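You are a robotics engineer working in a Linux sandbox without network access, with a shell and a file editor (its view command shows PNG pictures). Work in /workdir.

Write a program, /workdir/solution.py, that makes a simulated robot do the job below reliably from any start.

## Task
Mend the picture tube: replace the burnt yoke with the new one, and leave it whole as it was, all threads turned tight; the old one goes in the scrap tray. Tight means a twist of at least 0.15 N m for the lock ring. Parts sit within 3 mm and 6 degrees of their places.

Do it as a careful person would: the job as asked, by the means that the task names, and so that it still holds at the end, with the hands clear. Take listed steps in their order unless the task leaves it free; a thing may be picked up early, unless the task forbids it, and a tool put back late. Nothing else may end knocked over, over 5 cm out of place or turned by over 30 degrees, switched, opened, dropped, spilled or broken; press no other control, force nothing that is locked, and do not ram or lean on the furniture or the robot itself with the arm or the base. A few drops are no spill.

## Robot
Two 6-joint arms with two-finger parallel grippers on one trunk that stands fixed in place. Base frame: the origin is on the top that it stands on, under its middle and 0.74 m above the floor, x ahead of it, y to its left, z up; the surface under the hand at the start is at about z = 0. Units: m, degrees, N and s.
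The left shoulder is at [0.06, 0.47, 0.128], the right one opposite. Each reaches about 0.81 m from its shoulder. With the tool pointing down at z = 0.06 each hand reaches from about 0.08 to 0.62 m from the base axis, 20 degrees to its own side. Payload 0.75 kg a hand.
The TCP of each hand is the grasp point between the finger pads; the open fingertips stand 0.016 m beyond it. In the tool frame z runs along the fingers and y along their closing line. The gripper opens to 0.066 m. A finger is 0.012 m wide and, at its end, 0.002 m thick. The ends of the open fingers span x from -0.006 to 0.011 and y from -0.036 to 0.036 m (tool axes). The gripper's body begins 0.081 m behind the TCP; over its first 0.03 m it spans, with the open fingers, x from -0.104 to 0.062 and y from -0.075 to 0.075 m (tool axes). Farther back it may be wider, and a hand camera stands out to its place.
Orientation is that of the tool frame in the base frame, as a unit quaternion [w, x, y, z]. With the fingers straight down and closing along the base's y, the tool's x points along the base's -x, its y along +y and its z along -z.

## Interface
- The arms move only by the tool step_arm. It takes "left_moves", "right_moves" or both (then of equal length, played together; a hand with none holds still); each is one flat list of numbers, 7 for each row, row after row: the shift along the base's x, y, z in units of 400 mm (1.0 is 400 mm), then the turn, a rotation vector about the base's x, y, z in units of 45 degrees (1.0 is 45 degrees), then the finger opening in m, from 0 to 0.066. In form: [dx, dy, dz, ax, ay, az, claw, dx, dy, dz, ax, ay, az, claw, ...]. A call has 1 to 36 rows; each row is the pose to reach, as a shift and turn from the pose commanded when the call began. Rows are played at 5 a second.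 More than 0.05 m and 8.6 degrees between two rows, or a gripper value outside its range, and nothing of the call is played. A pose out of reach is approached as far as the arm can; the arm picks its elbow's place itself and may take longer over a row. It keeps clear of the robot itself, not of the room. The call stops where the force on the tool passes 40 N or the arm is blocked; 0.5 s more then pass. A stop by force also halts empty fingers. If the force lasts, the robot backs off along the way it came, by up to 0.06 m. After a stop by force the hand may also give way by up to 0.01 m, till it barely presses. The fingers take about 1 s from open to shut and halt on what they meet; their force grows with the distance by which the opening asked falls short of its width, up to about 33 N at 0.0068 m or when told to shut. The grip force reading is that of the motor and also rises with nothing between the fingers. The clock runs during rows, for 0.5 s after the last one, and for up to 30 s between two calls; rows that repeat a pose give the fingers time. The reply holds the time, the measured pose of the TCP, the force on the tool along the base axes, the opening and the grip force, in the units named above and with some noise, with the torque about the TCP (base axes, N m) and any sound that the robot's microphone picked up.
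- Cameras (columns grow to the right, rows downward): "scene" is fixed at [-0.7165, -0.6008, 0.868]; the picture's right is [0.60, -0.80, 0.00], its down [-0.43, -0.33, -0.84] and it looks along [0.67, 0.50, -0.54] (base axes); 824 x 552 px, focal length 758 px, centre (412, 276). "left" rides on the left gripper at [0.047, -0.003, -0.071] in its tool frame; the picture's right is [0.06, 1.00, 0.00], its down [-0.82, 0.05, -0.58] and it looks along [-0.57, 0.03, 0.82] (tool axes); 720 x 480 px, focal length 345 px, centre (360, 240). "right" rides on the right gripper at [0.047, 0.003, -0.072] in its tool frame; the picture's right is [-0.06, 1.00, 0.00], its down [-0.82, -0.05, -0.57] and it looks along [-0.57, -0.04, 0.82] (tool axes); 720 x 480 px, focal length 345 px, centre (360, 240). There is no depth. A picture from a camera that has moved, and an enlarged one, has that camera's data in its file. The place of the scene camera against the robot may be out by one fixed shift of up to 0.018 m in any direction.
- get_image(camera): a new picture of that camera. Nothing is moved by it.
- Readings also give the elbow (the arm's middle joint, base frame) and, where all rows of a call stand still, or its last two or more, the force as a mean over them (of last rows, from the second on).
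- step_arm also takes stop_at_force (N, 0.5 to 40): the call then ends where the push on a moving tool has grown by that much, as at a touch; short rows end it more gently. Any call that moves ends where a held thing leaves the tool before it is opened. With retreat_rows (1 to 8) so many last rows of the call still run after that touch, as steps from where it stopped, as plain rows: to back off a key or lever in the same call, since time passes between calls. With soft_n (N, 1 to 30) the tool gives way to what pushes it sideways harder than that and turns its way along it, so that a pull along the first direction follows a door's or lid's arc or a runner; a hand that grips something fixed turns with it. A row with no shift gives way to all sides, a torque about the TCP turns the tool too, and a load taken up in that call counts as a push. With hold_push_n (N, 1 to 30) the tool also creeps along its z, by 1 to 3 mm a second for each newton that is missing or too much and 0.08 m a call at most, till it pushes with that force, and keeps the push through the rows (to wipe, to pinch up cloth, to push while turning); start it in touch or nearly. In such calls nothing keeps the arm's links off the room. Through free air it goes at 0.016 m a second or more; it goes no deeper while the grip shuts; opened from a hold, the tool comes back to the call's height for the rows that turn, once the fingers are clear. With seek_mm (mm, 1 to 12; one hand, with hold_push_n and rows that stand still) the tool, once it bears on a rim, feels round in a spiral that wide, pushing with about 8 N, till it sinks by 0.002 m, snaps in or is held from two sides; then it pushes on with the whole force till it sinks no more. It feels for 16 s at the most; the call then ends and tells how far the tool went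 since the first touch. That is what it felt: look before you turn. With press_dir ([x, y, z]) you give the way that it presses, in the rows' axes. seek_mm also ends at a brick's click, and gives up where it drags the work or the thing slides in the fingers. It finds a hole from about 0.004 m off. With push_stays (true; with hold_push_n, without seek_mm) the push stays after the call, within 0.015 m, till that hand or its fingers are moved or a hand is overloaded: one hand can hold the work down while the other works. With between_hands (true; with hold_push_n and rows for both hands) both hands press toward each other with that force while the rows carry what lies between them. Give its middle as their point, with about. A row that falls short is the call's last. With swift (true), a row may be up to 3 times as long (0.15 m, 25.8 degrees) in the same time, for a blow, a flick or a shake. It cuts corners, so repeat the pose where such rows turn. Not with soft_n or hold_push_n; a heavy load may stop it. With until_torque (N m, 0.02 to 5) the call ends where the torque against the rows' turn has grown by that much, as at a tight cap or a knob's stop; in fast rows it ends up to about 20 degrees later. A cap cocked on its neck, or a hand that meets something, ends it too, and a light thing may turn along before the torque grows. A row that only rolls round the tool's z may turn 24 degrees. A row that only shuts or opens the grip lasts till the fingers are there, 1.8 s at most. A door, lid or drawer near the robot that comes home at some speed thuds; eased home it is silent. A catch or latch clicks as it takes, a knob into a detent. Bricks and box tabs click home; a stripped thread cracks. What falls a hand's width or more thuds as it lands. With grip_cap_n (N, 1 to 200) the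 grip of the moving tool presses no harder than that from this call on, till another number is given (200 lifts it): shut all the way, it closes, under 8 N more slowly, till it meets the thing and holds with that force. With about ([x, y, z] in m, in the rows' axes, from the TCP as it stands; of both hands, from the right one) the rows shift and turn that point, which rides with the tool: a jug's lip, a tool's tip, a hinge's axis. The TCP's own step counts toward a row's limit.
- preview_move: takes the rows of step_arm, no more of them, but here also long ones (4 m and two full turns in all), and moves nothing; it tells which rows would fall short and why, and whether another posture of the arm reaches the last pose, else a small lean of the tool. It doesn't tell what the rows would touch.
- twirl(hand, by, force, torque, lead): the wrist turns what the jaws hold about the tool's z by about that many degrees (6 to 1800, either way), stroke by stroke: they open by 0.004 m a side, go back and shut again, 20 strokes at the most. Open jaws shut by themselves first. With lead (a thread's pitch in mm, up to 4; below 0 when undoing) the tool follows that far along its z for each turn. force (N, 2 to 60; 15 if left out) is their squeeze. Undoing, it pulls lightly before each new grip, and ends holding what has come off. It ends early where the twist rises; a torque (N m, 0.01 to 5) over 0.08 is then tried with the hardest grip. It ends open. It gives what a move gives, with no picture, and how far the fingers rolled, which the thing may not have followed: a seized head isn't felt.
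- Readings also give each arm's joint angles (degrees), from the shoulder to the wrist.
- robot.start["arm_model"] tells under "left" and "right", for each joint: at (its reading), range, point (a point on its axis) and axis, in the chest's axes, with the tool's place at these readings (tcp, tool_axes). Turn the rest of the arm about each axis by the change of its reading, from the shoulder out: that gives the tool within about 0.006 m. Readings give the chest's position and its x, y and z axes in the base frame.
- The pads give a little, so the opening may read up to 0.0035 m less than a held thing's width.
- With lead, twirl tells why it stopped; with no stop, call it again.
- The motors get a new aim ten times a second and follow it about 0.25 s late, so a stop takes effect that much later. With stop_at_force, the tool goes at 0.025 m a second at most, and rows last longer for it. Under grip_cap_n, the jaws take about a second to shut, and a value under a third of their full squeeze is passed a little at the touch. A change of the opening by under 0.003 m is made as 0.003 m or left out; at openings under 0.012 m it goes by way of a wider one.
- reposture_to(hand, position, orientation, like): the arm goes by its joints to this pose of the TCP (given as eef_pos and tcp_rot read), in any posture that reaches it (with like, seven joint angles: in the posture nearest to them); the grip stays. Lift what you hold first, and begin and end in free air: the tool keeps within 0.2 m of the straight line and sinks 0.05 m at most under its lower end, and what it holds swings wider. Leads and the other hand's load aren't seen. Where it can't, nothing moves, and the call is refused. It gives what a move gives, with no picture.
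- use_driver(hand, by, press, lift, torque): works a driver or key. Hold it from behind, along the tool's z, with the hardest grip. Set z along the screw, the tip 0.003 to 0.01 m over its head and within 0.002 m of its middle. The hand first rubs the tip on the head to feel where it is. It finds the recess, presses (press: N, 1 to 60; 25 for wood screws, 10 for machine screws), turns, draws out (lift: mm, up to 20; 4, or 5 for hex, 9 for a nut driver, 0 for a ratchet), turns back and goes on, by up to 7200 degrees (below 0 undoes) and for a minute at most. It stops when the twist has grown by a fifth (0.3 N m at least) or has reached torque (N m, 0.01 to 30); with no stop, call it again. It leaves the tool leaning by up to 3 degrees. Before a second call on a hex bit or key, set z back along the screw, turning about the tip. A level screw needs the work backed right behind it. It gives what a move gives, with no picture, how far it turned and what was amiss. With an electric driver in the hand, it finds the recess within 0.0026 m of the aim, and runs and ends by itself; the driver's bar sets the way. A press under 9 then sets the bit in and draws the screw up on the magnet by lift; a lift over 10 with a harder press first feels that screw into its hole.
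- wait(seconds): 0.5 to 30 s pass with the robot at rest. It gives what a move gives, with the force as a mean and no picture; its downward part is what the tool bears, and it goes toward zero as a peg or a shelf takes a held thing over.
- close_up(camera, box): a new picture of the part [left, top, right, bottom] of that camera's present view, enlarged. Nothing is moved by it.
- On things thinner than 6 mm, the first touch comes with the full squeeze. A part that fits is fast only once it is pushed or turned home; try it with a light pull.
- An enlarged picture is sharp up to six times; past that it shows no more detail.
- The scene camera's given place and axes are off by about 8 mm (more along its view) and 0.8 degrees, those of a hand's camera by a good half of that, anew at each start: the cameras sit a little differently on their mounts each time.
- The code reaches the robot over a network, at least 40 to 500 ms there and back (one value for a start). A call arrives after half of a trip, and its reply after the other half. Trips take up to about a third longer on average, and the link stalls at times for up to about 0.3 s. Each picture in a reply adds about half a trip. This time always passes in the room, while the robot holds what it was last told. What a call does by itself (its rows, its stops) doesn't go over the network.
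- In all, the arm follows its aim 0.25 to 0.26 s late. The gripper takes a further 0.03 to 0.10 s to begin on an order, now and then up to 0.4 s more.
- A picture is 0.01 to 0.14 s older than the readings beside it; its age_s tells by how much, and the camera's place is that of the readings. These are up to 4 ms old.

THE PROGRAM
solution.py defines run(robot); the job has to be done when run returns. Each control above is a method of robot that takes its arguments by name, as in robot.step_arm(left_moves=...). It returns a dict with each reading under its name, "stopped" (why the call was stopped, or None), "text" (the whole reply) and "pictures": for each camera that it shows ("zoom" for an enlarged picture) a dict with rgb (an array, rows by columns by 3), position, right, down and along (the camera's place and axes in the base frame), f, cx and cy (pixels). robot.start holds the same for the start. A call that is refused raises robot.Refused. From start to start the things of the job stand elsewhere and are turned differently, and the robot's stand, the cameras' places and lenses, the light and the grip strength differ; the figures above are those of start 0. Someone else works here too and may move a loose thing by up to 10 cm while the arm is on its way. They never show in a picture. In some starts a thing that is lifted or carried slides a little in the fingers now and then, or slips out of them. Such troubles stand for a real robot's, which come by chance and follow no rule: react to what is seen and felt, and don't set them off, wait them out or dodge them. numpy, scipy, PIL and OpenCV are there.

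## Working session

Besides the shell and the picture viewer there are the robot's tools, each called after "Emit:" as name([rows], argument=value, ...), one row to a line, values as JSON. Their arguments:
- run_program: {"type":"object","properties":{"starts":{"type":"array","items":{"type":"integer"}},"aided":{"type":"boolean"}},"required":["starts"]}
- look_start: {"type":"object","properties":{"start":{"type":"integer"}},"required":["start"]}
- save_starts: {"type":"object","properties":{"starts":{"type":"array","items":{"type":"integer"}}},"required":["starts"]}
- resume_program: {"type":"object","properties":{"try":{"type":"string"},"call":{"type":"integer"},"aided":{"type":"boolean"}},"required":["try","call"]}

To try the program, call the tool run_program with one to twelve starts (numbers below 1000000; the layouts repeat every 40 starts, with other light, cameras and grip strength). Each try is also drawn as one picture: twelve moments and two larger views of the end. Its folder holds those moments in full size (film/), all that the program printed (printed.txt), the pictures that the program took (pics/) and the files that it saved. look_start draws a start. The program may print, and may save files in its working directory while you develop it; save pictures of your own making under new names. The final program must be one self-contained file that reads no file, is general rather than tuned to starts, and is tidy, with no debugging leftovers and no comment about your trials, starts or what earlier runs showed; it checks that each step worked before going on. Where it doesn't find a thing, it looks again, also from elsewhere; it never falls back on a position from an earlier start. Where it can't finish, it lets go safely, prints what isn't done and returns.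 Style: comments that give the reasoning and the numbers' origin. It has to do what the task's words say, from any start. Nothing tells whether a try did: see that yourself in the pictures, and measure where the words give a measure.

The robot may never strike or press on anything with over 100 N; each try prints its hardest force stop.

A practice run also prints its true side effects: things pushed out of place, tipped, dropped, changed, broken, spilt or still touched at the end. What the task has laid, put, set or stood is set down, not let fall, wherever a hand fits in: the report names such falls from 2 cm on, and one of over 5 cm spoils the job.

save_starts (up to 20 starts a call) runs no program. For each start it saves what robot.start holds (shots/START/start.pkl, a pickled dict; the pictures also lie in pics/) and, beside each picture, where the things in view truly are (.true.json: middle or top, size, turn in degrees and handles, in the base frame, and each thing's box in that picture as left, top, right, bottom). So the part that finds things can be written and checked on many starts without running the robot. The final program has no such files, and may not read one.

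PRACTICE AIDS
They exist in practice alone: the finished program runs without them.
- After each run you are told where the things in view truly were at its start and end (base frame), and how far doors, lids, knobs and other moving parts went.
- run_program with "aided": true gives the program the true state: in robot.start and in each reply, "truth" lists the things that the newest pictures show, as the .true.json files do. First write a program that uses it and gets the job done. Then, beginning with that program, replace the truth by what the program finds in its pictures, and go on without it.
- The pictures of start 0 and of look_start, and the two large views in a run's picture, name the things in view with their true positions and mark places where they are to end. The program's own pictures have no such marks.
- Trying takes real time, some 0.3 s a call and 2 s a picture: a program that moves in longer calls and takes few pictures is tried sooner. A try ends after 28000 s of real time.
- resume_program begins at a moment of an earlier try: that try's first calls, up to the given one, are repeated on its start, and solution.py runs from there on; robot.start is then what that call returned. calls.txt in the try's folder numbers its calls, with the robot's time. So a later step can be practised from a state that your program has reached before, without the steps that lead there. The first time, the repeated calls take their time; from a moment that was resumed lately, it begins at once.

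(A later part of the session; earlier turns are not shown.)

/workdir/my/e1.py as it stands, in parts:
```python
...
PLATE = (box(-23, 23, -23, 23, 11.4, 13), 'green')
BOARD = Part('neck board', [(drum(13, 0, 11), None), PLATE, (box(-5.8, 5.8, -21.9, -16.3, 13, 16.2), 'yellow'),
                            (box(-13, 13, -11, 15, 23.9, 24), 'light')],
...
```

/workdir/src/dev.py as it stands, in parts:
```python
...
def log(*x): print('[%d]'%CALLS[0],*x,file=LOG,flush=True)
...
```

```bash
cd /workdir; cat my/ctx.sh my/last.sh; for s in 0 1; do echo "=========== $s"; grep -E '!!!|===|\* |lying|patch|grip |spot' runs/026_start$s/log.txt | cut -c1-190 | head -90; done
```

```text
# ctx.sh run regex before after [max]
cd /workdir; W=${W:-170} bash my/last.sh runs/$1 | sed 's/tube \(0\.[0-9]*\) \[[^]]*\]/tube \1/;s/[(),]//g;s/ last truth//' | grep -v -e '^ File' -e '^ [~^]' | grep -E -m ${5:-1} -B$3 -A$4 "$2"
cd /workdir; R=${1:-$(ls -d runs/* | tail -1)}; echo $R; grep -v -e "stops so far.*None$" -e " follow " -e '  feel [0-9-]' $R/log.txt | tr -s ' ' | sed 's/\[ /[/g;s/ \]/]/g;s/array//g' | cut -c1-${W:-190}
=========== 0
[73]   * survey new yoke [ 142.1 -298.3   -0.2] 106.4  | last truth [0.143, -0.3] 0.0 108.0 0
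[73]   * survey scrap tray [ 87.8 228.4  -0.3] 90.7  | last truth
[73] === on new yoke right
[75]     grip new yoke cost 0.01 w 38 heading 46
[82]   * gripped new yoke [ 143.2 -298.8   -0. ] 108.2 w 41.1 | last truth [0.144, -0.3] 0.0 108.0 0
[83] !!! RECOVERED new yoke
[84] !!! DROP new yoke dist 78 foot 195
[85] !!! dropped
[85]   * mishap new yoke None None w 66.0 | last truth [0.147, -0.257] -0.002 162.0 173
[90] === track new yoke
[102]     lying new yoke 0.41 0.12 [ 1  4 13  1 41] [0 5 4 0 4] tilt 137 [ 207. -105.  186.]
[123]     patch 1.00 1.00 [ 151. -256.    4.]
[130]     lying new yoke 0.90 0.89 [ 0  4  3  0 63] [ 0  6 10  0 58] tilt 179 [ 151. -253.   25.]
[130]   * tracked new yoke [ 151.3 -253.2   47.1] -165.2 T179 w 66.0 | last truth [0.151, -0.254] 0.0 160.0 180
[130] === on new yoke right
[130]     grip new yoke cost 4.01 w 50 heading 121 LEAN 58 tilt 179
[134]     lying new yoke 0.69 [ 0  3 25  2 54] [ 1.1 -1.6 -2.   0.   0.1 -0.1]
[137]     lying new yoke 0.75 [14  6 38 10 70] [-0.3  1.3 -0.7 -0.1 -0.1 -0. ]
[140]   * gripped new yoke [ 152.1 -253.5   44.3] 169.5 T180 w 57.0 | last truth [0.151, -0.253] 0.0 159.0 180
[141]     spot ['295 -379 c0.00']
[154]   * set down new yoke [ 295.1 -378.9   30.4] -119.6 T80 w 66.0 | last truth [0.305, -0.339] -0.018 -125.0 102
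[154] === track new yoke
[161]     lying new yoke 0.59 0.68 [ 7  7 27  0 35] [ 0 11 19  0 31] tilt 103 [ 305. -338.   27.]
[183]     patch 0.97 0.97 [ 303. -336.    4.]
[191]     lying new yoke 0.78 0.70 [27 32  8 33 24] [ 0 16 25  1 33] tilt 104 [ 306. -338.   26.]
[191]     patch 0.87 0.62 [ 559. -605.    4.]
[198]     lying new yoke 0.37 0.20 [ 0  0 18  4 26] [ 0  0  0  0 14] tilt 166 [ 541. -649.   29.]
[198]     patch 0.67 0.42 [ 655. -265.    4.]
[204]     lying new yoke 0.24 0.24 [ 0  0 14  0 11] [ 0  0 10  0 11] tilt 135 [ 668. -231.   31.]
[222]     patch 0.99 0.99 [ 308. -344.    4.]
[229]     lying new yoke 0.70 0.84 [ 0 12 28  0 31] [29 31  8 35 29] tilt 103 [ 306. -338.   27.]
[229]     patch 0.92 0.72 [ 543. -613.    4.]
[236]     lying new yoke 0.32 0.09 [18  6  4 19  0] [0 0 0 0 8] tilt 136 [ 529. -630.   30.]
[236]     patch 0.99 0.39 [ 325. -115.    4.]
[242]     lying new yoke 0.61 0.07 [ 6  1 20  0 54] [0 1 0 7 0] tilt 72 [ 316. -115.   36.]
[263]     patch 0.86 0.56 [338. 239.   4.]
[270]     lying new yoke 0.29 0.14 [ 0 11  0  8  0] [11  7  0  1  0] tilt 3 [355. 218.  26.]
[270]     patch 0.53 0.53 [115.   6.   4.]
[278]     lying new yoke 0.54 0.04 [ 0  0  0  2 33] [0 1 0 2 0] tilt 59 [139. -13.  40.]
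[278]     patch 0.89 0.49 [567. 409.   4.]
[285]     lying new yoke 0.36 0.12 [ 0  0 23  0 26] [0 0 0 0 8] tilt 162 [547. 417.  29.]
[305]     patch 0.71 0.71 [ 521. -741.    4.]
[312]     lying new yoke 0.29 0.06 [ 0  0 16  0 14] [0 0 0 0 4] tilt 136 [ 521. -756.   31.]
[312]     patch 0.60 0.50 [ 115. -202.    4.]
[320]     lying new yoke 0.43 0.33 [ 0  0  0  2 34] [ 0 10  0 26  0] tilt 64 [ 147. -185.   39.]
[320]     patch 0.57 0.47 [ 190. -202.    4.]
[327]     lying new yoke 0.47 0.02 [ 0  0  1 22 20] [0 0 0 0 1] tilt 118 [ 178. -182.   32.]
[347]     patch 0.79 0.79 [703. 629.   4.]
[347]     patch 0.77 0.57 [664. 606.   4.]
[354]     lying new yoke 0.43 0.14 [ 0  0 16  0 25] [ 0  0  1  0 10] tilt 93 [717. 634.  32.]
[354]     patch 0.86 0.51 [589. 558.   4.]
[360]     lying new yoke 0.33 0.03 [ 4  0  3  4 29] [0 0 0 3 0] tilt 71 [584. 561.  36.]
[381]     patch 0.95 0.35 [383. 105.   4.]
[390]     lying new yoke 0.38 0.32 [ 4 14  5 14 17] [ 0  0 18  0  4] tilt 123 [379.  83.  32.]
[390]     patch 0.95 0.35 [488. -12.   4.]
[398]     lying new yoke 0.40 0.25 [ 0  0 11  0 18] [ 0  0 15  0  1] tilt 119 [528. -33.  31.]
[398]     patch 0.36 0.31 [ 100. -151.    4.]
[404]     lying new yoke 0.38 0.31 [ 0  0  0  1 28] [ 0  0  0 24  0] tilt 91 [ 109. -125.   32.]
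[425]     patch 0.99 0.39 [ 492. -179.    4.]
[433]     lying new yoke 0.28 0.17 [ 6  1  2 28  1] [10  0  0  1  8] tilt 77 [ 460. -220.   38.]
[433]     patch 0.89 0.29 [-78. 432.   4.]
[444] !!! the left arm did not get through
[444]   * mishap new yoke None None w 66.0 | last truth [0.305, -0.339] -0.018 -125.0 102
[450] === track new yoke
[453] !!! the left arm did not get through
[453]   * mishap new yoke None None w 66.0 | last truth [0.305, -0.339] -0.018 -125.0 102
[459] === track new yoke
[468] !!! the left arm did not get through
[468]   * mishap new yoke None None w 66.0 | last truth [0.305, -0.339] -0.018 -125.0 102
[474] === track new yoke
[482]     lying new yoke 0.19 0.10 [ 2  0  0 21  1] [1 0 0 8 5] tilt 76 [-247.  285.   33.]
[504]     patch 0.58 0.58 [168. -23.   4.]
[510]     lying new yoke 0.41 0.46 [ 0  0  0  1 23] [ 0  1  0  0 28] tilt 92 [202. -24.  31.]
[510]     patch 0.54 0.54 [109.   6.   4.]
[516]     lying new yoke 0.48 0.48 [ 1  0  0 22 14] [ 0  2  1 10 24] tilt 93 [132. -21.  31.]
[516]     patch 0.84 0.54 [331. 233.   4.]
[524]     lying new yoke 0.23 0.04 [ 4  0  6 26  0] [0 1 0 3 0] tilt 89 [336. 234.  32.]
[542]     patch 0.86 0.56 [338. 238.   4.]
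[549]     lying new yoke 0.30 0.14 [ 0 11  0  9  0] [10  7  0  2  0] tilt 1 [356. 219.  27.]
[549]     patch 0.90 0.55 [567. 410.   4.]
[556]     lying new yoke 0.39 0.13 [ 0  0 33  0 10] [0 0 0 0 8] tilt 174 [558. 418.  25.]
[556]     patch 0.65 0.40 [600. 548.   4.]
[562]     lying new yoke 0.32 0.13 [ 0  0  7  1 22] [0 3 2 3 5] tilt 88 [613. 541.  32.]
[583]     patch 0.99 0.99 [ 309. -344.    4.]
[591]     lying new yoke 0.69 0.87 [ 0 11 28  0 31] [28 30  7 39 33] tilt 103 [ 305. -338.   26.]
[591]     patch 0.93 0.73 [ 544. -612.    4.]
[598]     lying new yoke 0.34 0.09 [19  4 13  0 13] [0 1 2 4 0] tilt 29 [ 534. -653.   37.]
[598]     patch 0.55 0.55 [ 203. -176.    4.]
=========== 1
[70]   * survey new yoke [  49.2 -125.5   -0.3] 119.0  | last truth [0.046, -0.125] 0.0 114.0 0
[70]   * survey scrap tray [ 93.5 227.7  -0.2] 90.4  | last truth
[70] === on new yoke right
[72]     grip new yoke cost 0.33 w 38 heading -166
[80]   * gripped new yoke [  47.2 -125.9    0.8] 113.8 w 42.2 | last truth [0.046, -0.125] 0.0 114.0 0
[81] !!! RECOVERED new yoke
[82] !!! DROP new yoke dist 130 foot 175
[83] !!! dropped
[83]   * mishap new yoke None None w 65.9 | last truth [0.043, -0.139] 0.0 105.0 0
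[88] === track new yoke
[95]     lying new yoke 0.84 0.97 [ 7 38  0 21 14] [ 0 33  0 28  0] tilt 0 [  45. -139.   22.]
[95]   * tracked new yoke [  44.9 -139.5    0.1] 105.3 w 65.9 | last truth [0.043, -0.139] 0.0 105.0 0
[95] === on new yoke right
[95]     grip new yoke cost 0.17 w 38 heading -135
[103]   * gripped new yoke [  44.3 -139.6    0.7] 105.5 w 41.0 | last truth [0.043, -0.139] 0.0 105.0 0
[104] !!! RECOVERED new yoke
[107]     spot ['240 -280 c0.00']
[108] !!! DROP new yoke dist 77 foot 214
[109] !!! dropped
[109]   * mishap new yoke None None w 65.9 | last truth [0.232, -0.454] -0.012 121.0 149
[114] === track new yoke
[120]     lying new yoke 0.41 0.39 [ 0  2  0 16 16] [ 0  1  0 15 19] tilt 90 [ 187. -178.   28.]
[141]     patch 1.00 1.00 [ 262. -503.    4.]
[148]     lying new yoke 0.82 0.67 [22  8 33  0 58] [ 2  8 27  4 40] tilt 103 [ 252. -491.   24.]
[148]     patch 0.94 0.79 [ 540. -613.    4.]
[154]     lying new yoke 0.35 0.02 [ 0 16 25  6  9] [0 0 0 1 1] tilt 26 [ 535. -643.   38.]
[154]     patch 0.77 0.52 [ 536. -436.    4.]
[160]     lying new yoke 0.45 0.18 [19  2 18  9 18] [2 3 0 3 7] tilt 29 [ 576. -480.   36.]
[178]     patch 0.99 0.99 [ 259. -499.    4.]
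[186]     lying new yoke 0.79 0.64 [23  8 30  4 52] [ 6  8 26  3 39] tilt 103 [ 252. -491.   24.]
[186]     patch 0.91 0.71 [ 544. -615.    4.]
[192]     lying new yoke 0.68 0.12 [ 0 31  0  9  0] [0 5 0 2 0] tilt 61 [ 563. -640.   38.]
[192]     patch 0.72 0.42 [ 545. -440.    4.]
[198]     lying new yoke 0.43 0.23 [ 0  0  0  0 26] [ 0  0  2  0 13] tilt 135 [ 574. -477.   30.]
[219]     patch 0.87 0.62 [557. 402.   4.]
[225]     lying new yoke 0.46 0.16 [22  3 10  0 31] [0 0 4 0 7] tilt 150 [576. 417.  30.]
[225]     patch 0.87 0.52 [345. 240.   4.]
[232]     lying new yoke 0.34 0.11 [ 0 12 15  0  6] [ 0  0  0  0 16] tilt 134 [357. 223.  30.]
[232]     patch 0.50 0.40 [120.   3.   4.]
[239]     lying new yoke 0.40 0.29 [ 0  1  1 19 12] [ 0  0  7  1 15] tilt 110 [146. -18.  30.]
[260]     patch 0.76 0.76 [ 494. -744.    4.]
[267]     lying new yoke 0.24 0.09 [0 9 0 5 0] [0 5 0 0 0] tilt 2 [ 507. -775.   26.]
[267]     patch 0.67 0.57 [ 122. -209.    4.]
[275]     lying new yoke 0.44 0.35 [ 0  0  0 19 18] [24  0  3  0  0] tilt 115 [ 143. -180.   30.]
[275]     patch 0.57 0.47 [ 219. -209.    4.]
[282]     lying new yoke 0.52 0.18 [ 0  1  0 22 21] [0 1 9 0 6] tilt 122 [ 202. -188.   32.]
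[302]     patch 0.79 0.79 [725. 629.   4.]
[302]     patch 0.77 0.77 [687. 612.   4.]
[308]     lying new yoke 0.39 0.07 [ 0  0 13  0 22] [0 0 0 0 5] tilt 105 [660. 605.  29.]
[308]     patch 0.87 0.47 [599. 560.   4.]
[314]     lying new yoke 0.31 0.07 [ 0  0  8  0 17] [0 0 1 0 4] tilt 104 [586. 572.  29.]
[335]     patch 0.36 0.36 [ 109. -146.    4.]
[341]     lying new yoke 0.40 0.41 [ 0  1  0 16 14] [ 0  0  0 12 23] tilt 83 [ 113. -135.   33.]
[341]     patch 0.96 0.36 [419. 115.   4.]
[350]     lying new yoke 0.40 0.27 [ 6 11  9 15 17] [ 0  0  6  0 12] tilt 119 [411.  89.  31.]
[350]     patch 0.92 0.32 [516. 107.   4.]
[356]     lying new yoke 0.32 0.13 [ 0  0  8  0 23] [1 8 0 5 2] tilt 76 [461. 147.  35.]
[374]     patch 0.51 0.51 [212.   0.   4.]
[380]     lying new yoke 0.50 0.06 [ 0  0  0 27 15] [0 2 2 0 0] tilt 109 [179. -21.  30.]
[380]     patch 0.94 0.34 [513.  -5.   4.]
[389]     lying new yoke 0.31 0.20 [ 6  5  5 24  0] [ 0  0  0  0 18] tilt 120 [486.  55.  31.]
[389]     patch 0.92 0.32 [-78. 430.   4.]
[400] !!! the left arm did not get through
[400]   * mishap new yoke None None w 65.9 | last truth [0.251, -0.49] -0.018 -160.0 102
[406] === track new yoke
[409] !!! the left arm did not get through
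[409]   * mishap new yoke None None w 65.9 | last truth [0.251, -0.49] -0.018 -160.0 102
[415] === track new yoke
[424] !!! the left arm did not get through
[424]   * mishap new yoke None None w 65.9 | last truth [0.251, -0.49] -0.018 -160.0 102
[430] === track new yoke
[438]     lying new yoke 0.24 0.09 [ 0  0  0  0 28] [9 0 0 0 2] tilt 108 [-218.  288.   25.]
[459]     patch 0.80 0.55 [337. 231.   4.]
[466]     lying new yoke 0.27 0.24 [13 16  0  9  4] [0 9 0 6 0] tilt 51 [354. 223.  38.]
[466]     patch 0.54 0.54 [173. -31.   4.]
[473]     lying new yoke 0.49 0.17 [ 0  0  1  1 33] [ 0  0  1  0 11] tilt 92 [177. -31.  31.]
[473]     patch 0.99 0.39 [410.  90.   4.]
[480]     lying new yoke 0.43 0.22 [ 8  4 21  2 22] [ 4  0  7  3 12] tilt 137 [420.  96.  30.]
[498]     patch 0.87 0.57 [566. 396.   4.]
[504]     lying new yoke 0.47 0.13 [ 0  0 27  4 30] [0 0 0 0 8] tilt 163 [553. 413.  29.]
[504]     patch 0.86 0.51 [346. 239.   4.]
[511]     lying new yoke 0.35 0.06 [ 0  9 16  0  8] [0 0 0 0 8] tilt 136 [350. 215.  31.]
[511]     patch 0.52 0.42 [116.   4.   4.]
[518]     lying new yoke 0.48 0.38 [ 0  0  0 20 16] [ 0  3  8  1 11] tilt 119 [148. -21.  31.]
[539]     patch 0.99 0.99 [ 256. -500.    4.]
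[547]     lying new yoke 0.80 0.63 [23  7 28  1 57] [ 3  7 30  3 38] tilt 102 [ 252. -491.   24.]
[547]     patch 0.94 0.74 [ 554. -603.    4.]
[553]     lying new yoke 0.33 0.18 [ 0  0  2  0 26] [ 0  0  0  0 13] tilt 107 [ 580. -544.   29.]
[553]     patch 0.94 0.34 [527.  13.   4.]
[561]     lying new yoke 0.41 0.26 [ 0  0 24  1 15] [ 0  0  2  0 17] tilt 150 [492.  64.  30.]
```

```bash
cd /workdir; for s in 3 4; do echo "=========== $s"; grep -E '!!!|===|\* |lying|patch|grip |spot|loose' runs/026_start$s/log.txt | grep -v mishap | tr -s ' ' | sed 's/last truth//;s/neck board/B/' | cut -c1-150 | head -110; done
```

```text
=========== 3
[72] * survey new yoke [ 169.4 -243. -0.3] -119.2 |  [0.159, -0.234] 0.0 -56.0 0
[72] * survey scrap tray [113.1 222.9 -0.6] 88.3 | 
[72] === off B right
[74] grip B cost 0.04 w 22 heading -1
[77] grip B cost 0.04 w 22 heading -1
[87] * gripped B [ 182.9 -109.5 173.7] -91.5 w 26.9 |  [0.17, -0.1] 0.174 -90.0 0
[93] spot ['256 -288 c0.09']
[108] loose B ('0.99', array([ 0, 76, 49, 60]), array([ 0. , 0.3, -0.1, -0. , -0. , 0.1]))
[108] * set down B [ 256.3 -286.5 -1. ] 45.1 w 65.9 |  [0.249, -0.276] 0.0 46.0 0
[108] === on B right
[108] grip B cost 0.11 w 22 heading 135
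[111] loose B ('0.99', array([ 0, 66, 43, 60]), array([ 0.3, -0.2, -0.2, -0. , 0.1, 0. ]))
[114] loose B ('0.98', array([ 0, 75, 60, 60]), array([ 0. , -0.1, 0.5, -0. , -0. , 0. ]))
[115] * gripped B [ 256.6 -286.8 -0.7] 45.1 w 26.9 |  [0.25, -0.275] 0.0 46.0 0
[116] !!! RECOVERED B
[117] !!! DROP B dist 138 foot 174
[118] !!! dropped
[123] === track B
[130] lying B 0.49 0.15 [21 6 0] [ 0 0 15] tilt 88 [ 236. -226. 23.]
[139] lying B 0.67 0.69 [ 0 48 32] [ 0 48 27] tilt 168 [ 310. -208. 17.]
[139] * tracked B [ 310.1 -209. 0.2] -55.2 w 65.9 |  [0.301, -0.196] -0.005 -55.0 15
[139] === on B right
[139] grip B cost 0.99 w 22 heading 35
[142] loose B None
[142] !!! the B is not where it was
[147] === track B
[153] lying B 0.68 0.67 [ 0 49 32] [ 0 44 28] tilt 169 [ 310. -207. 17.]
[171] lying B 0.70 0.67 [ 0 53 31] [ 0 43 29] tilt 169 [ 310. -208. 17.]
[171] * tracked B [ 309. -207.9 0. ] -50.5 w 65.9 |  [0.301, -0.196] -0.005 -55.0 15
[171] === on B right
[171] grip B cost 1.89 w 22 heading 39
[174] loose B None
[174] !!! the B is not where it was
[179] === track B
[185] lying B 0.67 0.69 [ 0 48 32] [ 0 46 28] tilt 169 [ 310. -208. 16.]
[194] lying B 0.70 0.64 [ 0 54 30] [ 0 42 27] tilt 169 [ 310. -208. 17.]
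[194] * tracked B [ 309.4 -207.4 0. ] -54.0 w 65.9 |  [0.301, -0.196] -0.005 -55.0 15
[194] === on B right
[194] grip B cost 2.52 w 40 heading -54 LEAN -0 tilt 0
[198] loose B None
[198] !!! the B is not where it was
[203] === track B
[209] lying B 0.65 0.69 [ 0 46 32] [ 0 43 31] tilt 168 [ 310. -207. 17.]
[218] lying B 0.67 0.63 [ 0 48 32] [ 0 41 27] tilt 169 [ 310. -208. 17.]
[218] * tracked B [ 309.4 -207.6 -0. ] -52.6 w 65.9 |  [0.301, -0.196] -0.005 -55.0 15
[218] === on B right
[218] grip B cost 2.87 w 22 heading 37
[221] loose B None
[221] !!! the B is not where it was
[226] === track B
[232] lying B 0.67 0.69 [ 0 47 33] [ 0 46 28] tilt 169 [ 310. -208. 16.]
[253] lying B 0.67 0.65 [ 0 51 29] [ 0 44 26] tilt 169 [ 310. -208. 17.]
[253] * tracked B [ 309.5 -207.7 -0. ] -54.4 w 65.9 |  [0.301, -0.196] -0.005 -55.0 15
[253] === on B right
[253] grip B cost 3.25 w 40 heading 126 LEAN 12 tilt 0
[256] loose B None
[256] !!! the B is not where it was
[261] === track B
[267] lying B 0.68 0.66 [ 0 48 33] [ 0 43 28] tilt 169 [ 310. -208. 16.]
[285] lying B 0.68 0.65 [ 0 50 32] [ 0 43 27] tilt 169 [ 310. -208. 17.]
[285] * tracked B [ 309. -207.8 0.1] -49.8 w 65.9 |  [0.301, -0.196] -0.005 -55.0 15
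[285] === on B right
[285] grip B cost 3.52 w 40 heading -50 LEAN -0 tilt 0
[289] loose B None
[289] !!! the B is not where it was
[294] === track B
[300] lying B 0.63 0.66 [ 0 44 32] [ 0 44 27] tilt 168 [ 311. -208. 16.]
[309] lying B 0.65 0.67 [ 0 47 31] [ 0 44 28] tilt 168 [ 310. -207. 16.]
[309] * tracked B [ 309.3 -207.7 -0.1] -53.2 w 65.9 |  [0.301, -0.196] -0.005 -55.0 15
[309] === on B right
[309] grip B cost 3.87 w 22 heading 37
[312] loose B None
[312] !!! the B is not where it was
[317] === track B
[323] lying B 0.67 0.67 [ 0 49 31] [ 0 43 29] tilt 169 [ 311. -208. 17.]
[332] lying B 0.64 0.65 [ 0 47 30] [ 0 42 28] tilt 168 [ 311. -208. 17.]
[332] * tracked B [ 309.6 -208. 0. ] -53.9 w 65.9 |  [0.301, -0.196] -0.005 -55.0 15
[332] === on B right
[332] grip B cost 4.24 w 40 heading 126 LEAN 12 tilt 0
[335] loose B None
[335] !!! the B is not where it was
[340] === track B
[346] lying B 0.66 0.68 [ 0 47 32] [ 0 43 30] tilt 168 [ 310. -207. 17.]
[355] lying B 0.71 0.61 [ 0 51 34] [ 0 39 27] tilt 170 [ 310. -207. 16.]
[355] * tracked B [ 309. -207.9 0.1] -52.6 w 65.9 |  [0.301, -0.196] -0.005 -55.0 15
[355] === on B right
[355] grip B cost 4.51 w 40 heading -53 LEAN -0 tilt 0
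[359] loose B None
[359] !!! the B is not where it was
[364] === track B
[370] lying B 0.70 0.69 [ 0 52 32] [ 0 46 29] tilt 169 [ 310. -208. 17.]
[379] lying B 0.65 0.67 [ 0 47 31] [ 0 44 28] tilt 168 [ 310. -208. 16.]
[379] * tracked B [ 309.4 -206.9 0. ] -53.5 w 65.9 |  [0.301, -0.196] -0.005 -55.0 15
[379] === on B right
[379] grip B cost 4.82 w 22 heading 36
[382] loose B None
[382] !!! the B is not where it was
[387] === track B
[393] lying B 0.68 0.68 [ 0 49 32] [ 0 45 28] tilt 168 [ 311. -208. 17.]
[402] lying B 0.66 0.63 [ 0 48 31] [ 0 41 27] tilt 168 [ 310. -208. 17.]
[402] * tracked B [ 309.2 -207.3 0.1] -54.8 w 65.9 |  [0.301, -0.196] -0.005 -55.0 15
[402] === on B right
[402] grip B cost 5.04 w 40 heading -55 LEAN -25 tilt 0
[406] loose B ('0.98', array([ 0, 65, 42, 60]), array([ 2.7, -1.2, -0.1, -0.1, -0. , -1.8]))
[409] loose B ('0.99', array([ 0, 94, 59, 66]), array([-0.3, -0.6, -0. , -0.1, -0.1, -0.1]))
[412] * gripped B [ 311.6 -209.1 -0. ] -56.7 w 44.9 |  [0.301, -0.198] 0.0 -55.0 0
[413] spot ['256 -288 c0.41', '252 -316 c0.62', '248 -348 c0.39', '49 -118 c1.51', '269 -268 c0.68', '236 -384 c0.17']
[427] * set down B [ 236.1 -384.1 -1.5] -75.0 T1 w 65.9 |  [0.233, -0.376] 0.0 -74.0 0
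[427] === track B
[434] lying B 0.68 0.71 [ 0 53 29] [ 0 52 29] tilt 169 [ 240. -386. 14.]
=========== 4
[73] * survey new yoke [ 145. -256.5 -0.3] 106.7 |  [0.145, -0.262] 0.0 113.0 0
[73] * survey scrap tray [ 81.3 232.3 0.1] 90.3 | 
[73] === off B right
[75] grip B cost 0.04 w 22 heading 1
[78] grip B cost 0.04 w 22 heading 1
[82] * gripped B [167.7 -94.1 173.5] -89.0 w 26.7 |  [0.17, -0.1] 0.174 -90.0 0
[85] spot ['228 -256 c0.12']
[101] loose B ('0.99', array([ 0, 88, 57, 60]), array([-0.3, 0.1, 0.3, 0. , 0.1, 0.1]))
[101] * set down B [ 227.8 -255.4 -0.3] 75.0 w 65.8 |  [0.226, -0.263] 0.0 74.0 0
[101] === on B right
[101] grip B cost 0.14 w 22 heading 165
[104] loose B ('0.98', array([ 0, 76, 47, 60]), array([-0. , -0.2, 0.2, 0. , 0.1, 0. ]))
[106] loose B ('0.98', array([ 0, 91, 58, 66]), array([ 0.3, -0.2, -0.4, -0. , -0. , -0. ]))
[107] * gripped B [ 228.1 -255.8 -0.5] 75.0 w 26.7 |  [0.226, -0.263] 0.0 74.0 0
[108] !!! RECOVERED B
[111] spot ['228 -256 c0.12']
[112] !!! DROP B dist 63 foot 214
[113] !!! dropped
[118] === track B
[130] lying B 0.56 0.03 [ 0 33 0] [0 2 0] tilt 60 [ 128. -115. 180.]
[151] patch 0.75 0.75 [ 310. -498. 4.]
[159] lying B 0.73 0.96 [ 0 42 41] [ 0 54 55] tilt 180 [ 312. -502. 15.]
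[159] * tracked B [ 312.5 -501.8 26.5] 116.1 T180 w 65.8 |  [0.305, -0.511] 0.0 -94.0 180
[159] === on B right
[159] grip B cost 3.54 w 40 heading -94 LEAN -42 tilt 180
[162] lying B 0.81 [ 0 60 50] [ 1.4 -3.3 0. -0.4 -1.1 0. ]
[164] lying B 0.85 [ 0 114 38] [ 0.4 0.5 -1.1 -0.3 0.4 0.2]
[169] * gripped B [ 314.3 -504.7 25.4] 162.5 T179 w 44.8 |  [0.306, -0.511] 0.0 -94.0 180
[170] spot ['289 -585 c0.03']
[184] * set down B [ 290.2 -585.5 21.6] 105.3 T79 w 65.8 |  [0.275, -0.572] 0.0 105.0 0
[184] === track B
[191] lying B 0.99 0.89 [ 0 78 0] [ 0 40 0] tilt 2 [ 285. -565. 13.]
[191] * tracked B [ 285.1 -565. 2.2] 105.8 w 65.8 |  [0.275, -0.572] 0.0 105.0 0
[191] === on B right
[191] grip B cost 0.04 w 22 heading 16
[194] loose B ('0.80', array([ 0, 71, 27, 30]), array([ 0.4, 0.5, -0.7, -0.1, -0. , -0.1]))
[197] loose B ('0.80', array([ 0, 95, 33, 37]), array([-0.1, -0.5, -0.6, -0.1, -0.1, -0.1]))
[198] * gripped B [ 285.5 -565. 1. ] 105.6 w 26.7 |  [0.275, -0.573] 0.0 105.0 0
[199] !!! RECOVERED B
[200] !!! DROP B dist 313 foot 170
[201] !!! dropped
[206] === track B
[213] lying B 0.48 0.54 [ 0 23 30] [ 0 49 16] tilt 178 [ 244. -410. 14.]
[223] lying B 0.62 0.53 [ 0 68 11] [ 0 30 30] tilt 179 [ 245. -411. 14.]
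[223] * tracked B [ 242.7 -409.9 0.6] 167.6 w 65.8 |  [0.239, -0.418] 0.0 167.0 0
[223] === on B right
[223] grip B cost 0.15 w 22 heading 78
[227] loose B ('1.00', array([ 0, 72, 27, 60]), array([ 1.9, -0.5, 0.1, -0.1, 0. , 0.5]))
[229] loose B ('0.89', array([ 0, 103, 27, 53]), array([ 0.5, 0.1, -0.4, -0.2, -0.1, 0. ]))
[230] * gripped B [ 245.1 -410.2 0.2] 168.1 w 26.7 |  [0.238, -0.417] 0.0 167.0 0
[231] !!! RECOVERED B
[233] spot ['228 -256 c0.12']
[234] !!! DROP B dist 76 foot 203
[235] !!! dropped
[240] === track B
[252] lying B 0.35 0.15 [ 0 10 27] [5 6 0] tilt 91 [159. -97. 182.]
[262] lying B 0.53 0.53 [ 0 36 25] [ 0 25 18] tilt 171 [ 188. -274. 14.]
[262] * tracked B [ 191.3 -275.3 0.4] 67.9 w 65.8 |  [0.19, -0.282] 0.0 67.0 0
[262] === on B right
[262] grip B cost 0.06 w 22 heading 158
[266] loose B ('0.97', array([ 0, 75, 48, 60]), array([ 0.7, 0.4, -0.1, 0. , 0. , -0.1]))
[269] loose B ('0.98', array([ 0, 93, 58, 66]), array([ 0.2, 0.3, -0.6, 0.1, 0.1, -0.1]))
[270] * gripped B [ 192.2 -274.7 -0.3] 67.7 w 26.7 |  [0.189, -0.282] 0.0 66.0 0
[271] !!! RECOVERED B
[272] !!! DROP B dist 106 foot 195
[273] !!! dropped
[278] === track B
[285] lying B 0.58 0.17 [ 0 17 20] [0 1 0] tilt 165 [ 138. -148. 15.]
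[307] patch 0.86 0.86 [ 236. -256. 4.]
[315] lying B 0.80 0.86 [ 0 33 54] [ 0 60 40] tilt 179 [ 238. -257. 14.]
[315] * tracked B [ 238.5 -256.8 26.4] -174.9 T179 w 65.8 |  [0.236, -0.264] 0.0 -73.0 180
[315] === on B right
[315] grip B cost 4.65 w 40 heading 109 LEAN 45 tilt 179
[318] lying B 0.87 [ 0 45 48] [ 2.3 -1.3 -1.5 0.4 -1.3 -0.1]
[321] lying B 0.67 [ 0 58 22] [-0.2 0.4 -0.3 0.3 -0. -0.3]
[323] * gripped B [ 240.7 -257.6 24.6] -54.9 T180 w 44.8 |  [0.237, -0.264] 0.0 -73.0 180
[324] spot ['302 -590 c0.02']
[338] * set down B [ 302.2 -590.2 21.7] -61.2 T80 w 65.8 |  [0.316, -0.585] 0.0 28.0 0
[338] === track B
[346] lying B 0.92 0.73 [ 0 72 0] [ 0 35 0] tilt 1 [ 326. -577. 14.]
[346] * tracked B [ 326.1 -577.4 1.5] 29.0 T1 w 65.8 |  [0.316, -0.585] 0.0 28.0 0
[346] === on B right
[346] grip B cost 1.52 w 40 heading -61 LEAN 0 tilt 1
[350] lying B 0.93 [ 0 75 0] [-0.4 -0.1 -0.3 0.1 0.4 0. ]
[353] lying B 1.00 [ 0 98 0] [ 0.3 -0.6 -0.1 0.2 -0. 0. ]
[355] * gripped B [ 326.1 -578.1 1.2] 29.1 T1 w 44.8 |  [0.316, -0.586] 0.0 28.0 0
[356] spot ['228 -256 c0.11']
[372] loose B ('0.97', array([ 0, 87, 29, 60]), array([-0.6, 0. , -0. , 0.1, 0.1, 0.1]))
[372] * set down B [ 227.7 -255.2 -0.5] -104.9 w 65.8 |  [0.226, -0.263] 0.0 -106.0 0
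[372] === on B right
[372] grip B cost 0.14 w 22 heading 165
[375] loose B ('0.99', array([ 0, 71, 28, 60]), array([-0. , 0.2, 0.4, -0.1, 0. , 0.2]))
[377] loose B ('0.98', array([ 0, 99, 32, 68]), array([ 0.3, -0.3, -0.3, -0. , -0. , -0.1]))
[378] * gripped B [ 228. -255.3 -0.4] -104.8 w 26.7 |  [0.226, -0.263] 0.0 -106.0 0
[379] !!! RECOVERED B
[380] !!! DROP B dist 134 foot 155
[381] !!! dropped
[386] === track B
[393] lying B 0.99 0.91 [ 0 41 59] [ 0 42 54] tilt 130 [ 164. -215. 19.]
[393] * tracked B [ 161.3 -206.5 26.3] 17.8 T130 w 65.8 |  [0.165, -0.221] -0.007 -73.0 129
[393] === on B right
[393] grip B cost 5.20 w 40 heading -72 LEAN 0 tilt 130
[396] lying B 0.90 [ 0 69 49] [ 1.1 0. 0.2 0.1 -1.2 0.5]
[399] lying B 0.85 [ 0 112 41] [ 0. -0.2 -0.8 -0.5 -0.2 0.3]
[402] * gripped B [ 162.4 -206.7 25.8] 21.2 T129 w 44.8 |  [0.165, -0.222] -0.007 -73.0 131
[403] spot ['295 -584 c0.01']
[417] * set down B [ 295.9 -585.2 23.1] -14.9 T85 w 65.8 |  [0.267, -0.639] 0.0 -98.0 180
[417] === track B
[424] lying B 0.92 0.76 [ 0 56 51] [ 0 83 26] tilt 178 [ 278. -632. 14.]
[424] * tracked B [ 277.7 -632.8 25.9] 135.6 T178 w 65.8 |  [0.267, -0.639] 0.0 -98.0 180
```

```bash
cd /workdir; cat > my/ev.sh <<'E'
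cd /workdir; grep -E '!!!|===|\* |lying|patch|grip |spot|loose' runs/$1/log.txt | grep -v -e mishap -e '!!! dropped' | tr -s ' ' | sed 's/last truth//;s/neck board/B/;s/array//g;s/[(),]//g;s/\[ /[/g;s/ \]/]/g' | awk -F'[][]' -v a=${2:-0} -v b=${3:-9999} '$2>=a && $2<=b' | cut -c1-${W:-140}
E
bash my/ev.sh 026_start4 424 | grep -v loose; echo; echo ==== 5; bash my/ev.sh 026_start5 150 | grep -v loose | head -100; ls shots | head -3; ls shots/0/pics 2>/dev/null
```

```text
[424] lying B 0.92 0.76 [0 56 51] [0 83 26] tilt 178 [278. -632. 14.]
[424] * tracked B [277.7 -632.8 25.9] 135.6 T178 w 65.8 |  [0.267 -0.639] 0.0 -98.0 180
[424] === on B right
[424] grip B cost 3.49 w 40 heading -97 LEAN 45 tilt 178
[428] lying B 0.97 [0 47 57] [-0.8 0.8 -0.2 -2.1 0.3 -0.1]
[431] lying B 0.72 [0 57 28] [0.5 -0.1 0. -0.2 0.2 0.]
[435] * gripped B [277.4 -632.1 25.7] -88.8 T179 w 44.9 |  [0.266 -0.64] 0.0 -97.0 180
[436] spot ['302 -590 c0.02']
[450] * set down B [301.9 -590.4 21.2] -60.8 T78 w 65.8 |  [0.313 -0.587] 0.0 -146.0 0
[450] === track B
[458] lying B 0.93 0.69 [0 74 0] [0 33 0] tilt 1 [323. -579. 14.]
[468] lying B 0.99 0.86 [0 67 0] [0 59 0] tilt 1 [323. -578. 14.]
[468] * tracked B [322.8 -578.4 1.6] -145.3 w 65.8 |  [0.313 -0.587] 0.0 -146.0 0
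[468] === on B right
[468] grip B cost 0.02 w 22 heading -55
[476] * gripped B [323.3 -579.1 1.2] -145.2 w 26.7 |  [0.313 -0.587] 0.0 -147.0 0
[477] !!! RECOVERED B
[480] spot ['228 -256 c0.12']
[481] !!! DROP B dist 68 foot 212
[487] === track B
[499] lying B 0.50 0.05 [0 28 0] [2 1 0] tilt 44 [127. -113. 175.]
[520] patch 0.82 0.82 [282. -374. 4.]
[527] lying B 0.87 0.84 [0 60 44] [0 59 42] tilt 176 [286. -374. 15.]
[527] * tracked B [286.4 -373.8 27.3] -49.7 T176 w 65.8 |  [0.282 -0.382] 0.0 -9.0 180
[527] === on B right
[527] grip B cost 3.49 w 40 heading 83 LEAN 45 tilt 176
[530] lying B 0.84 [0 46 44] [1.9 -2.9 -1.5 0.9 -3.6 0.3]
[533] lying B 0.61 [0 57 15] [0.1 0.5 -0.7 0.5 -0.6 -0.5]
[537] * gripped B [288.3 -376.2 25.1] -29.9 T180 w 44.8 |  [0.282 -0.382] 0.0 -9.0 180
[538] spot ['303 -591 c0.02']
[553] * set down B [302. -590.4 21.8] 26.0 T78 w 65.8 |  [0.31 -0.589] 0.0 -65.0 0
[553] === track B
[561] lying B 0.95 0.90 [0 77 0] [0 44 0] tilt 1 [320. -582. 14.]
[561] * tracked B [319.7 -581.5 2.2] -63.9 w 65.8 |  [0.31 -0.589] 0.0 -65.0 0
[561] === on B right
[561] grip B cost 0.03 w 22 heading 26
[568] * gripped B [320.3 -581.4 1.3] -63.9 w 26.7 |  [0.31 -0.589] 0.0 -65.0 0
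[569] !!! RECOVERED B
[572] spot ['228 -256 c0.12']
[573] !!! DROP B dist 114 foot 200
[579] === track B
[586] lying B 0.35 0.14 [0 10 25] [0 0 14] tilt 98 [182. -179. 23.]

==== 5
[160] * set down lock ring [271.7 -396.2 -0.6] 103.3 w 65.9 |  [0.272 -0.392] 0.0 104.0 0
[160] === off blue ring right
[160] grip blue ring cost 0.01 w 32 heading 89
[164] grip blue ring cost 0.01 w 32 heading 89
[171] * gripped blue ring [172.9 -102.8 145.7] -91.1 w 35.6 |  [0.17 -0.1] 0.145 -90.0 0
[176] spot ['36 -136 c0.57' '308 -544 c0.00']
[178] !!! the blue ring slipped out of the fingers
[184] === track blue ring
[190] lying blue ring 0.88 0.92 [53] [55] tilt 1 [310. -547. 2.]
[190] * tracked blue ring [309.8 -546.8 -2.2] 137.6 w 65.5 |  [0.311 -0.543] 0.0 139.0 0
[190] === on lock ring right
[190] grip lock ring cost 0.09 w 28.5 heading -62
[199] * gripped lock ring [271.6 -396.5 -0.3] 103.0 w 33.8 |  [0.271 -0.393] 0.0 104.0 0
[200] !!! RECOVERED lock ring
[203] spot ['36 -136 c0.71' '272 -396 c0.06']
[204] !!! DROP lock ring dist 92 foot 200
[210] === track lock ring
[217] lying lock ring 0.72 0.19 [0 20 40] [0 5 13] tilt 52 [192. -213. 19.]
[232] lying lock ring 0.98 0.88 [0 58 30] [0 49 28] tilt 0 [187. -505. 7.]
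[232] * tracked lock ring [187.3 -505.2 1.2] 15.9 w 65.9 |  [0.188 -0.504] 0.0 168.0 0
[232] === on lock ring right
[232] grip lock ring cost 3.41 w 27.5 heading 1 LEAN -42 tilt 0
[243] * gripped lock ring [186.8 -506.5 -0.3] 16.5 w 33.8 |  [0.187 -0.505] 0.0 168.0 0
[244] spot ['38 -139 c1.50' '257 -418 c0.71' '268 -446 c0.71' '276 -390 c0.83' '46 -256 c1.00' '304 -444 c0.42' '237 -394 c0.71' '38 -167 c1
[257] * set down lock ring [303.5 -444. -0.1] -44.7 w 65.9 |  [0.304 -0.44] 0.0 106.0 0
[257] === track lock ring
[265] lying lock ring 0.93 0.82 [0 54 29] [0 45 24] tilt 0 [302. -444. 5.]
[265] * tracked lock ring [302.3 -444.2 -1.1] -148.5 w 65.9 |  [0.304 -0.44] 0.0 106.0 0
[265] === on lock ring right
[265] grip lock ring cost 0.11 w 28.5 heading -73
[273] * gripped lock ring [303. -444.2 -0.4] -139.4 w 33.8 |  [0.303 -0.44] 0.0 107.0 0
[274] !!! RECOVERED lock ring
[275] !!! DROP lock ring dist 108 foot 195
[281] === track lock ring
[288] lying lock ring 0.92 0.91 [0 53 38] [0 52 29] tilt 6 [226. -242. 6.]
[288] * tracked lock ring [226.1 -242.4 -0.2] -125.3 w 65.9 |  [0.225 -0.239] 0.0 149.0 0
[288] === on lock ring right
[288] grip lock ring cost 0.17 w 28.5 heading -80
[295] * gripped lock ring [226.5 -242.7 -0.] -122.0 w 33.8 |  [0.225 -0.239] 0.0 149.0 0
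[296] !!! RECOVERED lock ring
[298] spot ['36 -136 c0.30' '272 -396 c0.06']
[299] !!! DROP lock ring dist 70 foot 202
[305] === track lock ring
[313] lying lock ring 0.62 0.30 [0 6 42] [0 13 15] tilt 54 [157. -212. 19.]
[337] lying lock ring 0.61 0.42 [0 34 12] [0 30 2] tilt 14 [607. -518. 10.]
[337] * tracked lock ring [562.4 -555.6 -0.3] 10.2 w 65.9 |  [0.139 -0.893] -0.74 -161.0 0
[337] === on lock ring right
[337] grip lock ring cost 1.16 w 28.5 heading -65
[340] !!! the lock ring is not where it was
[345] === track lock ring
[351] lying lock ring 0.65 0.43 [0 35 14] [0 28 5] tilt 1 [608. -519. 5.]
[372] patch 0.65 0.65 [549. -762. 4.]
[379] lying lock ring 0.75 0.24 [0 20 21] [0 7 6] tilt 90 [553. -759. 21.]
[379] patch 0.62 0.62 [482. -757. 4.]
[385] lying lock ring 0.62 0.09 [0 16 30] [0 6 0] tilt 39 [483. -741. 20.]
[385] patch 0.62 0.62 [666. -591. 4.]
[391] lying lock ring 0.79 0.73 [0 22 19] [0 21 11] tilt 56 [658. -579. 23.]
[409] patch 0.67 0.67 [531. 133. 4.]
[418] lying lock ring 0.00 0.00 [0 0 0] [0 0 0] tilt 90 [537. 135. 22.]
[418] patch 0.66 0.51 [494. 30. 4.]
[424] lying lock ring 0.56 0.30 [0 15 25] [0 7 11] tilt 75 [444. 37. 23.]
[424] patch 0.54 0.34 [447. 42. 4.]
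[430] lying lock ring 0.59 0.08 [0 14 27] [0 2 3] tilt 74 [471. 26. 22.]
[448] patch 0.50 0.40 [274. -155. 4.]
[457] lying lock ring 0.90 0.57 [0 34 26] [0 23 23] tilt 43 [313. -104. 20.]
[457] patch 0.50 0.40 [277. -80. 4.]
[463] lying lock ring 0.47 0.52 [0 8 27] [0 8 21] tilt 82 [294. -41. 22.]
[463] patch 0.72 0.37 [643. 545. 4.]
[471] lying lock ring 0.55 0.35 [0 23 12] [0 20 1] tilt 78 [640. 567. 22.]
[491] patch 0.60 0.60 [489. -758. 4.]
[497] lying lock ring 0.57 0.48 [0 26 13] [0 14 11] tilt 92 [509. -767. 21.]
[497] patch 0.54 0.54 [-52. -728. 4.]
[504] lying lock ring 0.72 0.14 [0 39 19] [0 1 10] tilt 59 [-81. -720. 22.]
[504] patch 0.53 0.53 [666. -606. 4.]
[511] lying lock ring 0.76 0.74 [0 21 23] [0 22 12] tilt 51 [660. -580. 24.]
[531] patch 0.90 0.45 [575. 414. 4.]
[538] lying lock ring 0.77 0.40 [0 39 22] [0 25 10] tilt 15 [578. 411. 15.]
[538] patch 0.72 0.32 [601. 554. 4.]
[544] lying lock ring 0.59 0.29 [0 17 17] [0 15 0] tilt 93 [625. 559. 21.]
[564] patch 0.47 0.32 [73. -46. 4.]
[572] lying lock ring 0.63 0.07 [0 10 30] [0 2 1] tilt 89 [92. -47. 22.]
[594] patch 0.60 0.60 [-224. -185. 4.]
0
1
10
000_left.json
000_left.png
000_left.true.json
000_right.json
000_right.png
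000_right.true.json
000_scene.json
000_scene.png
000_scene.true.json
```

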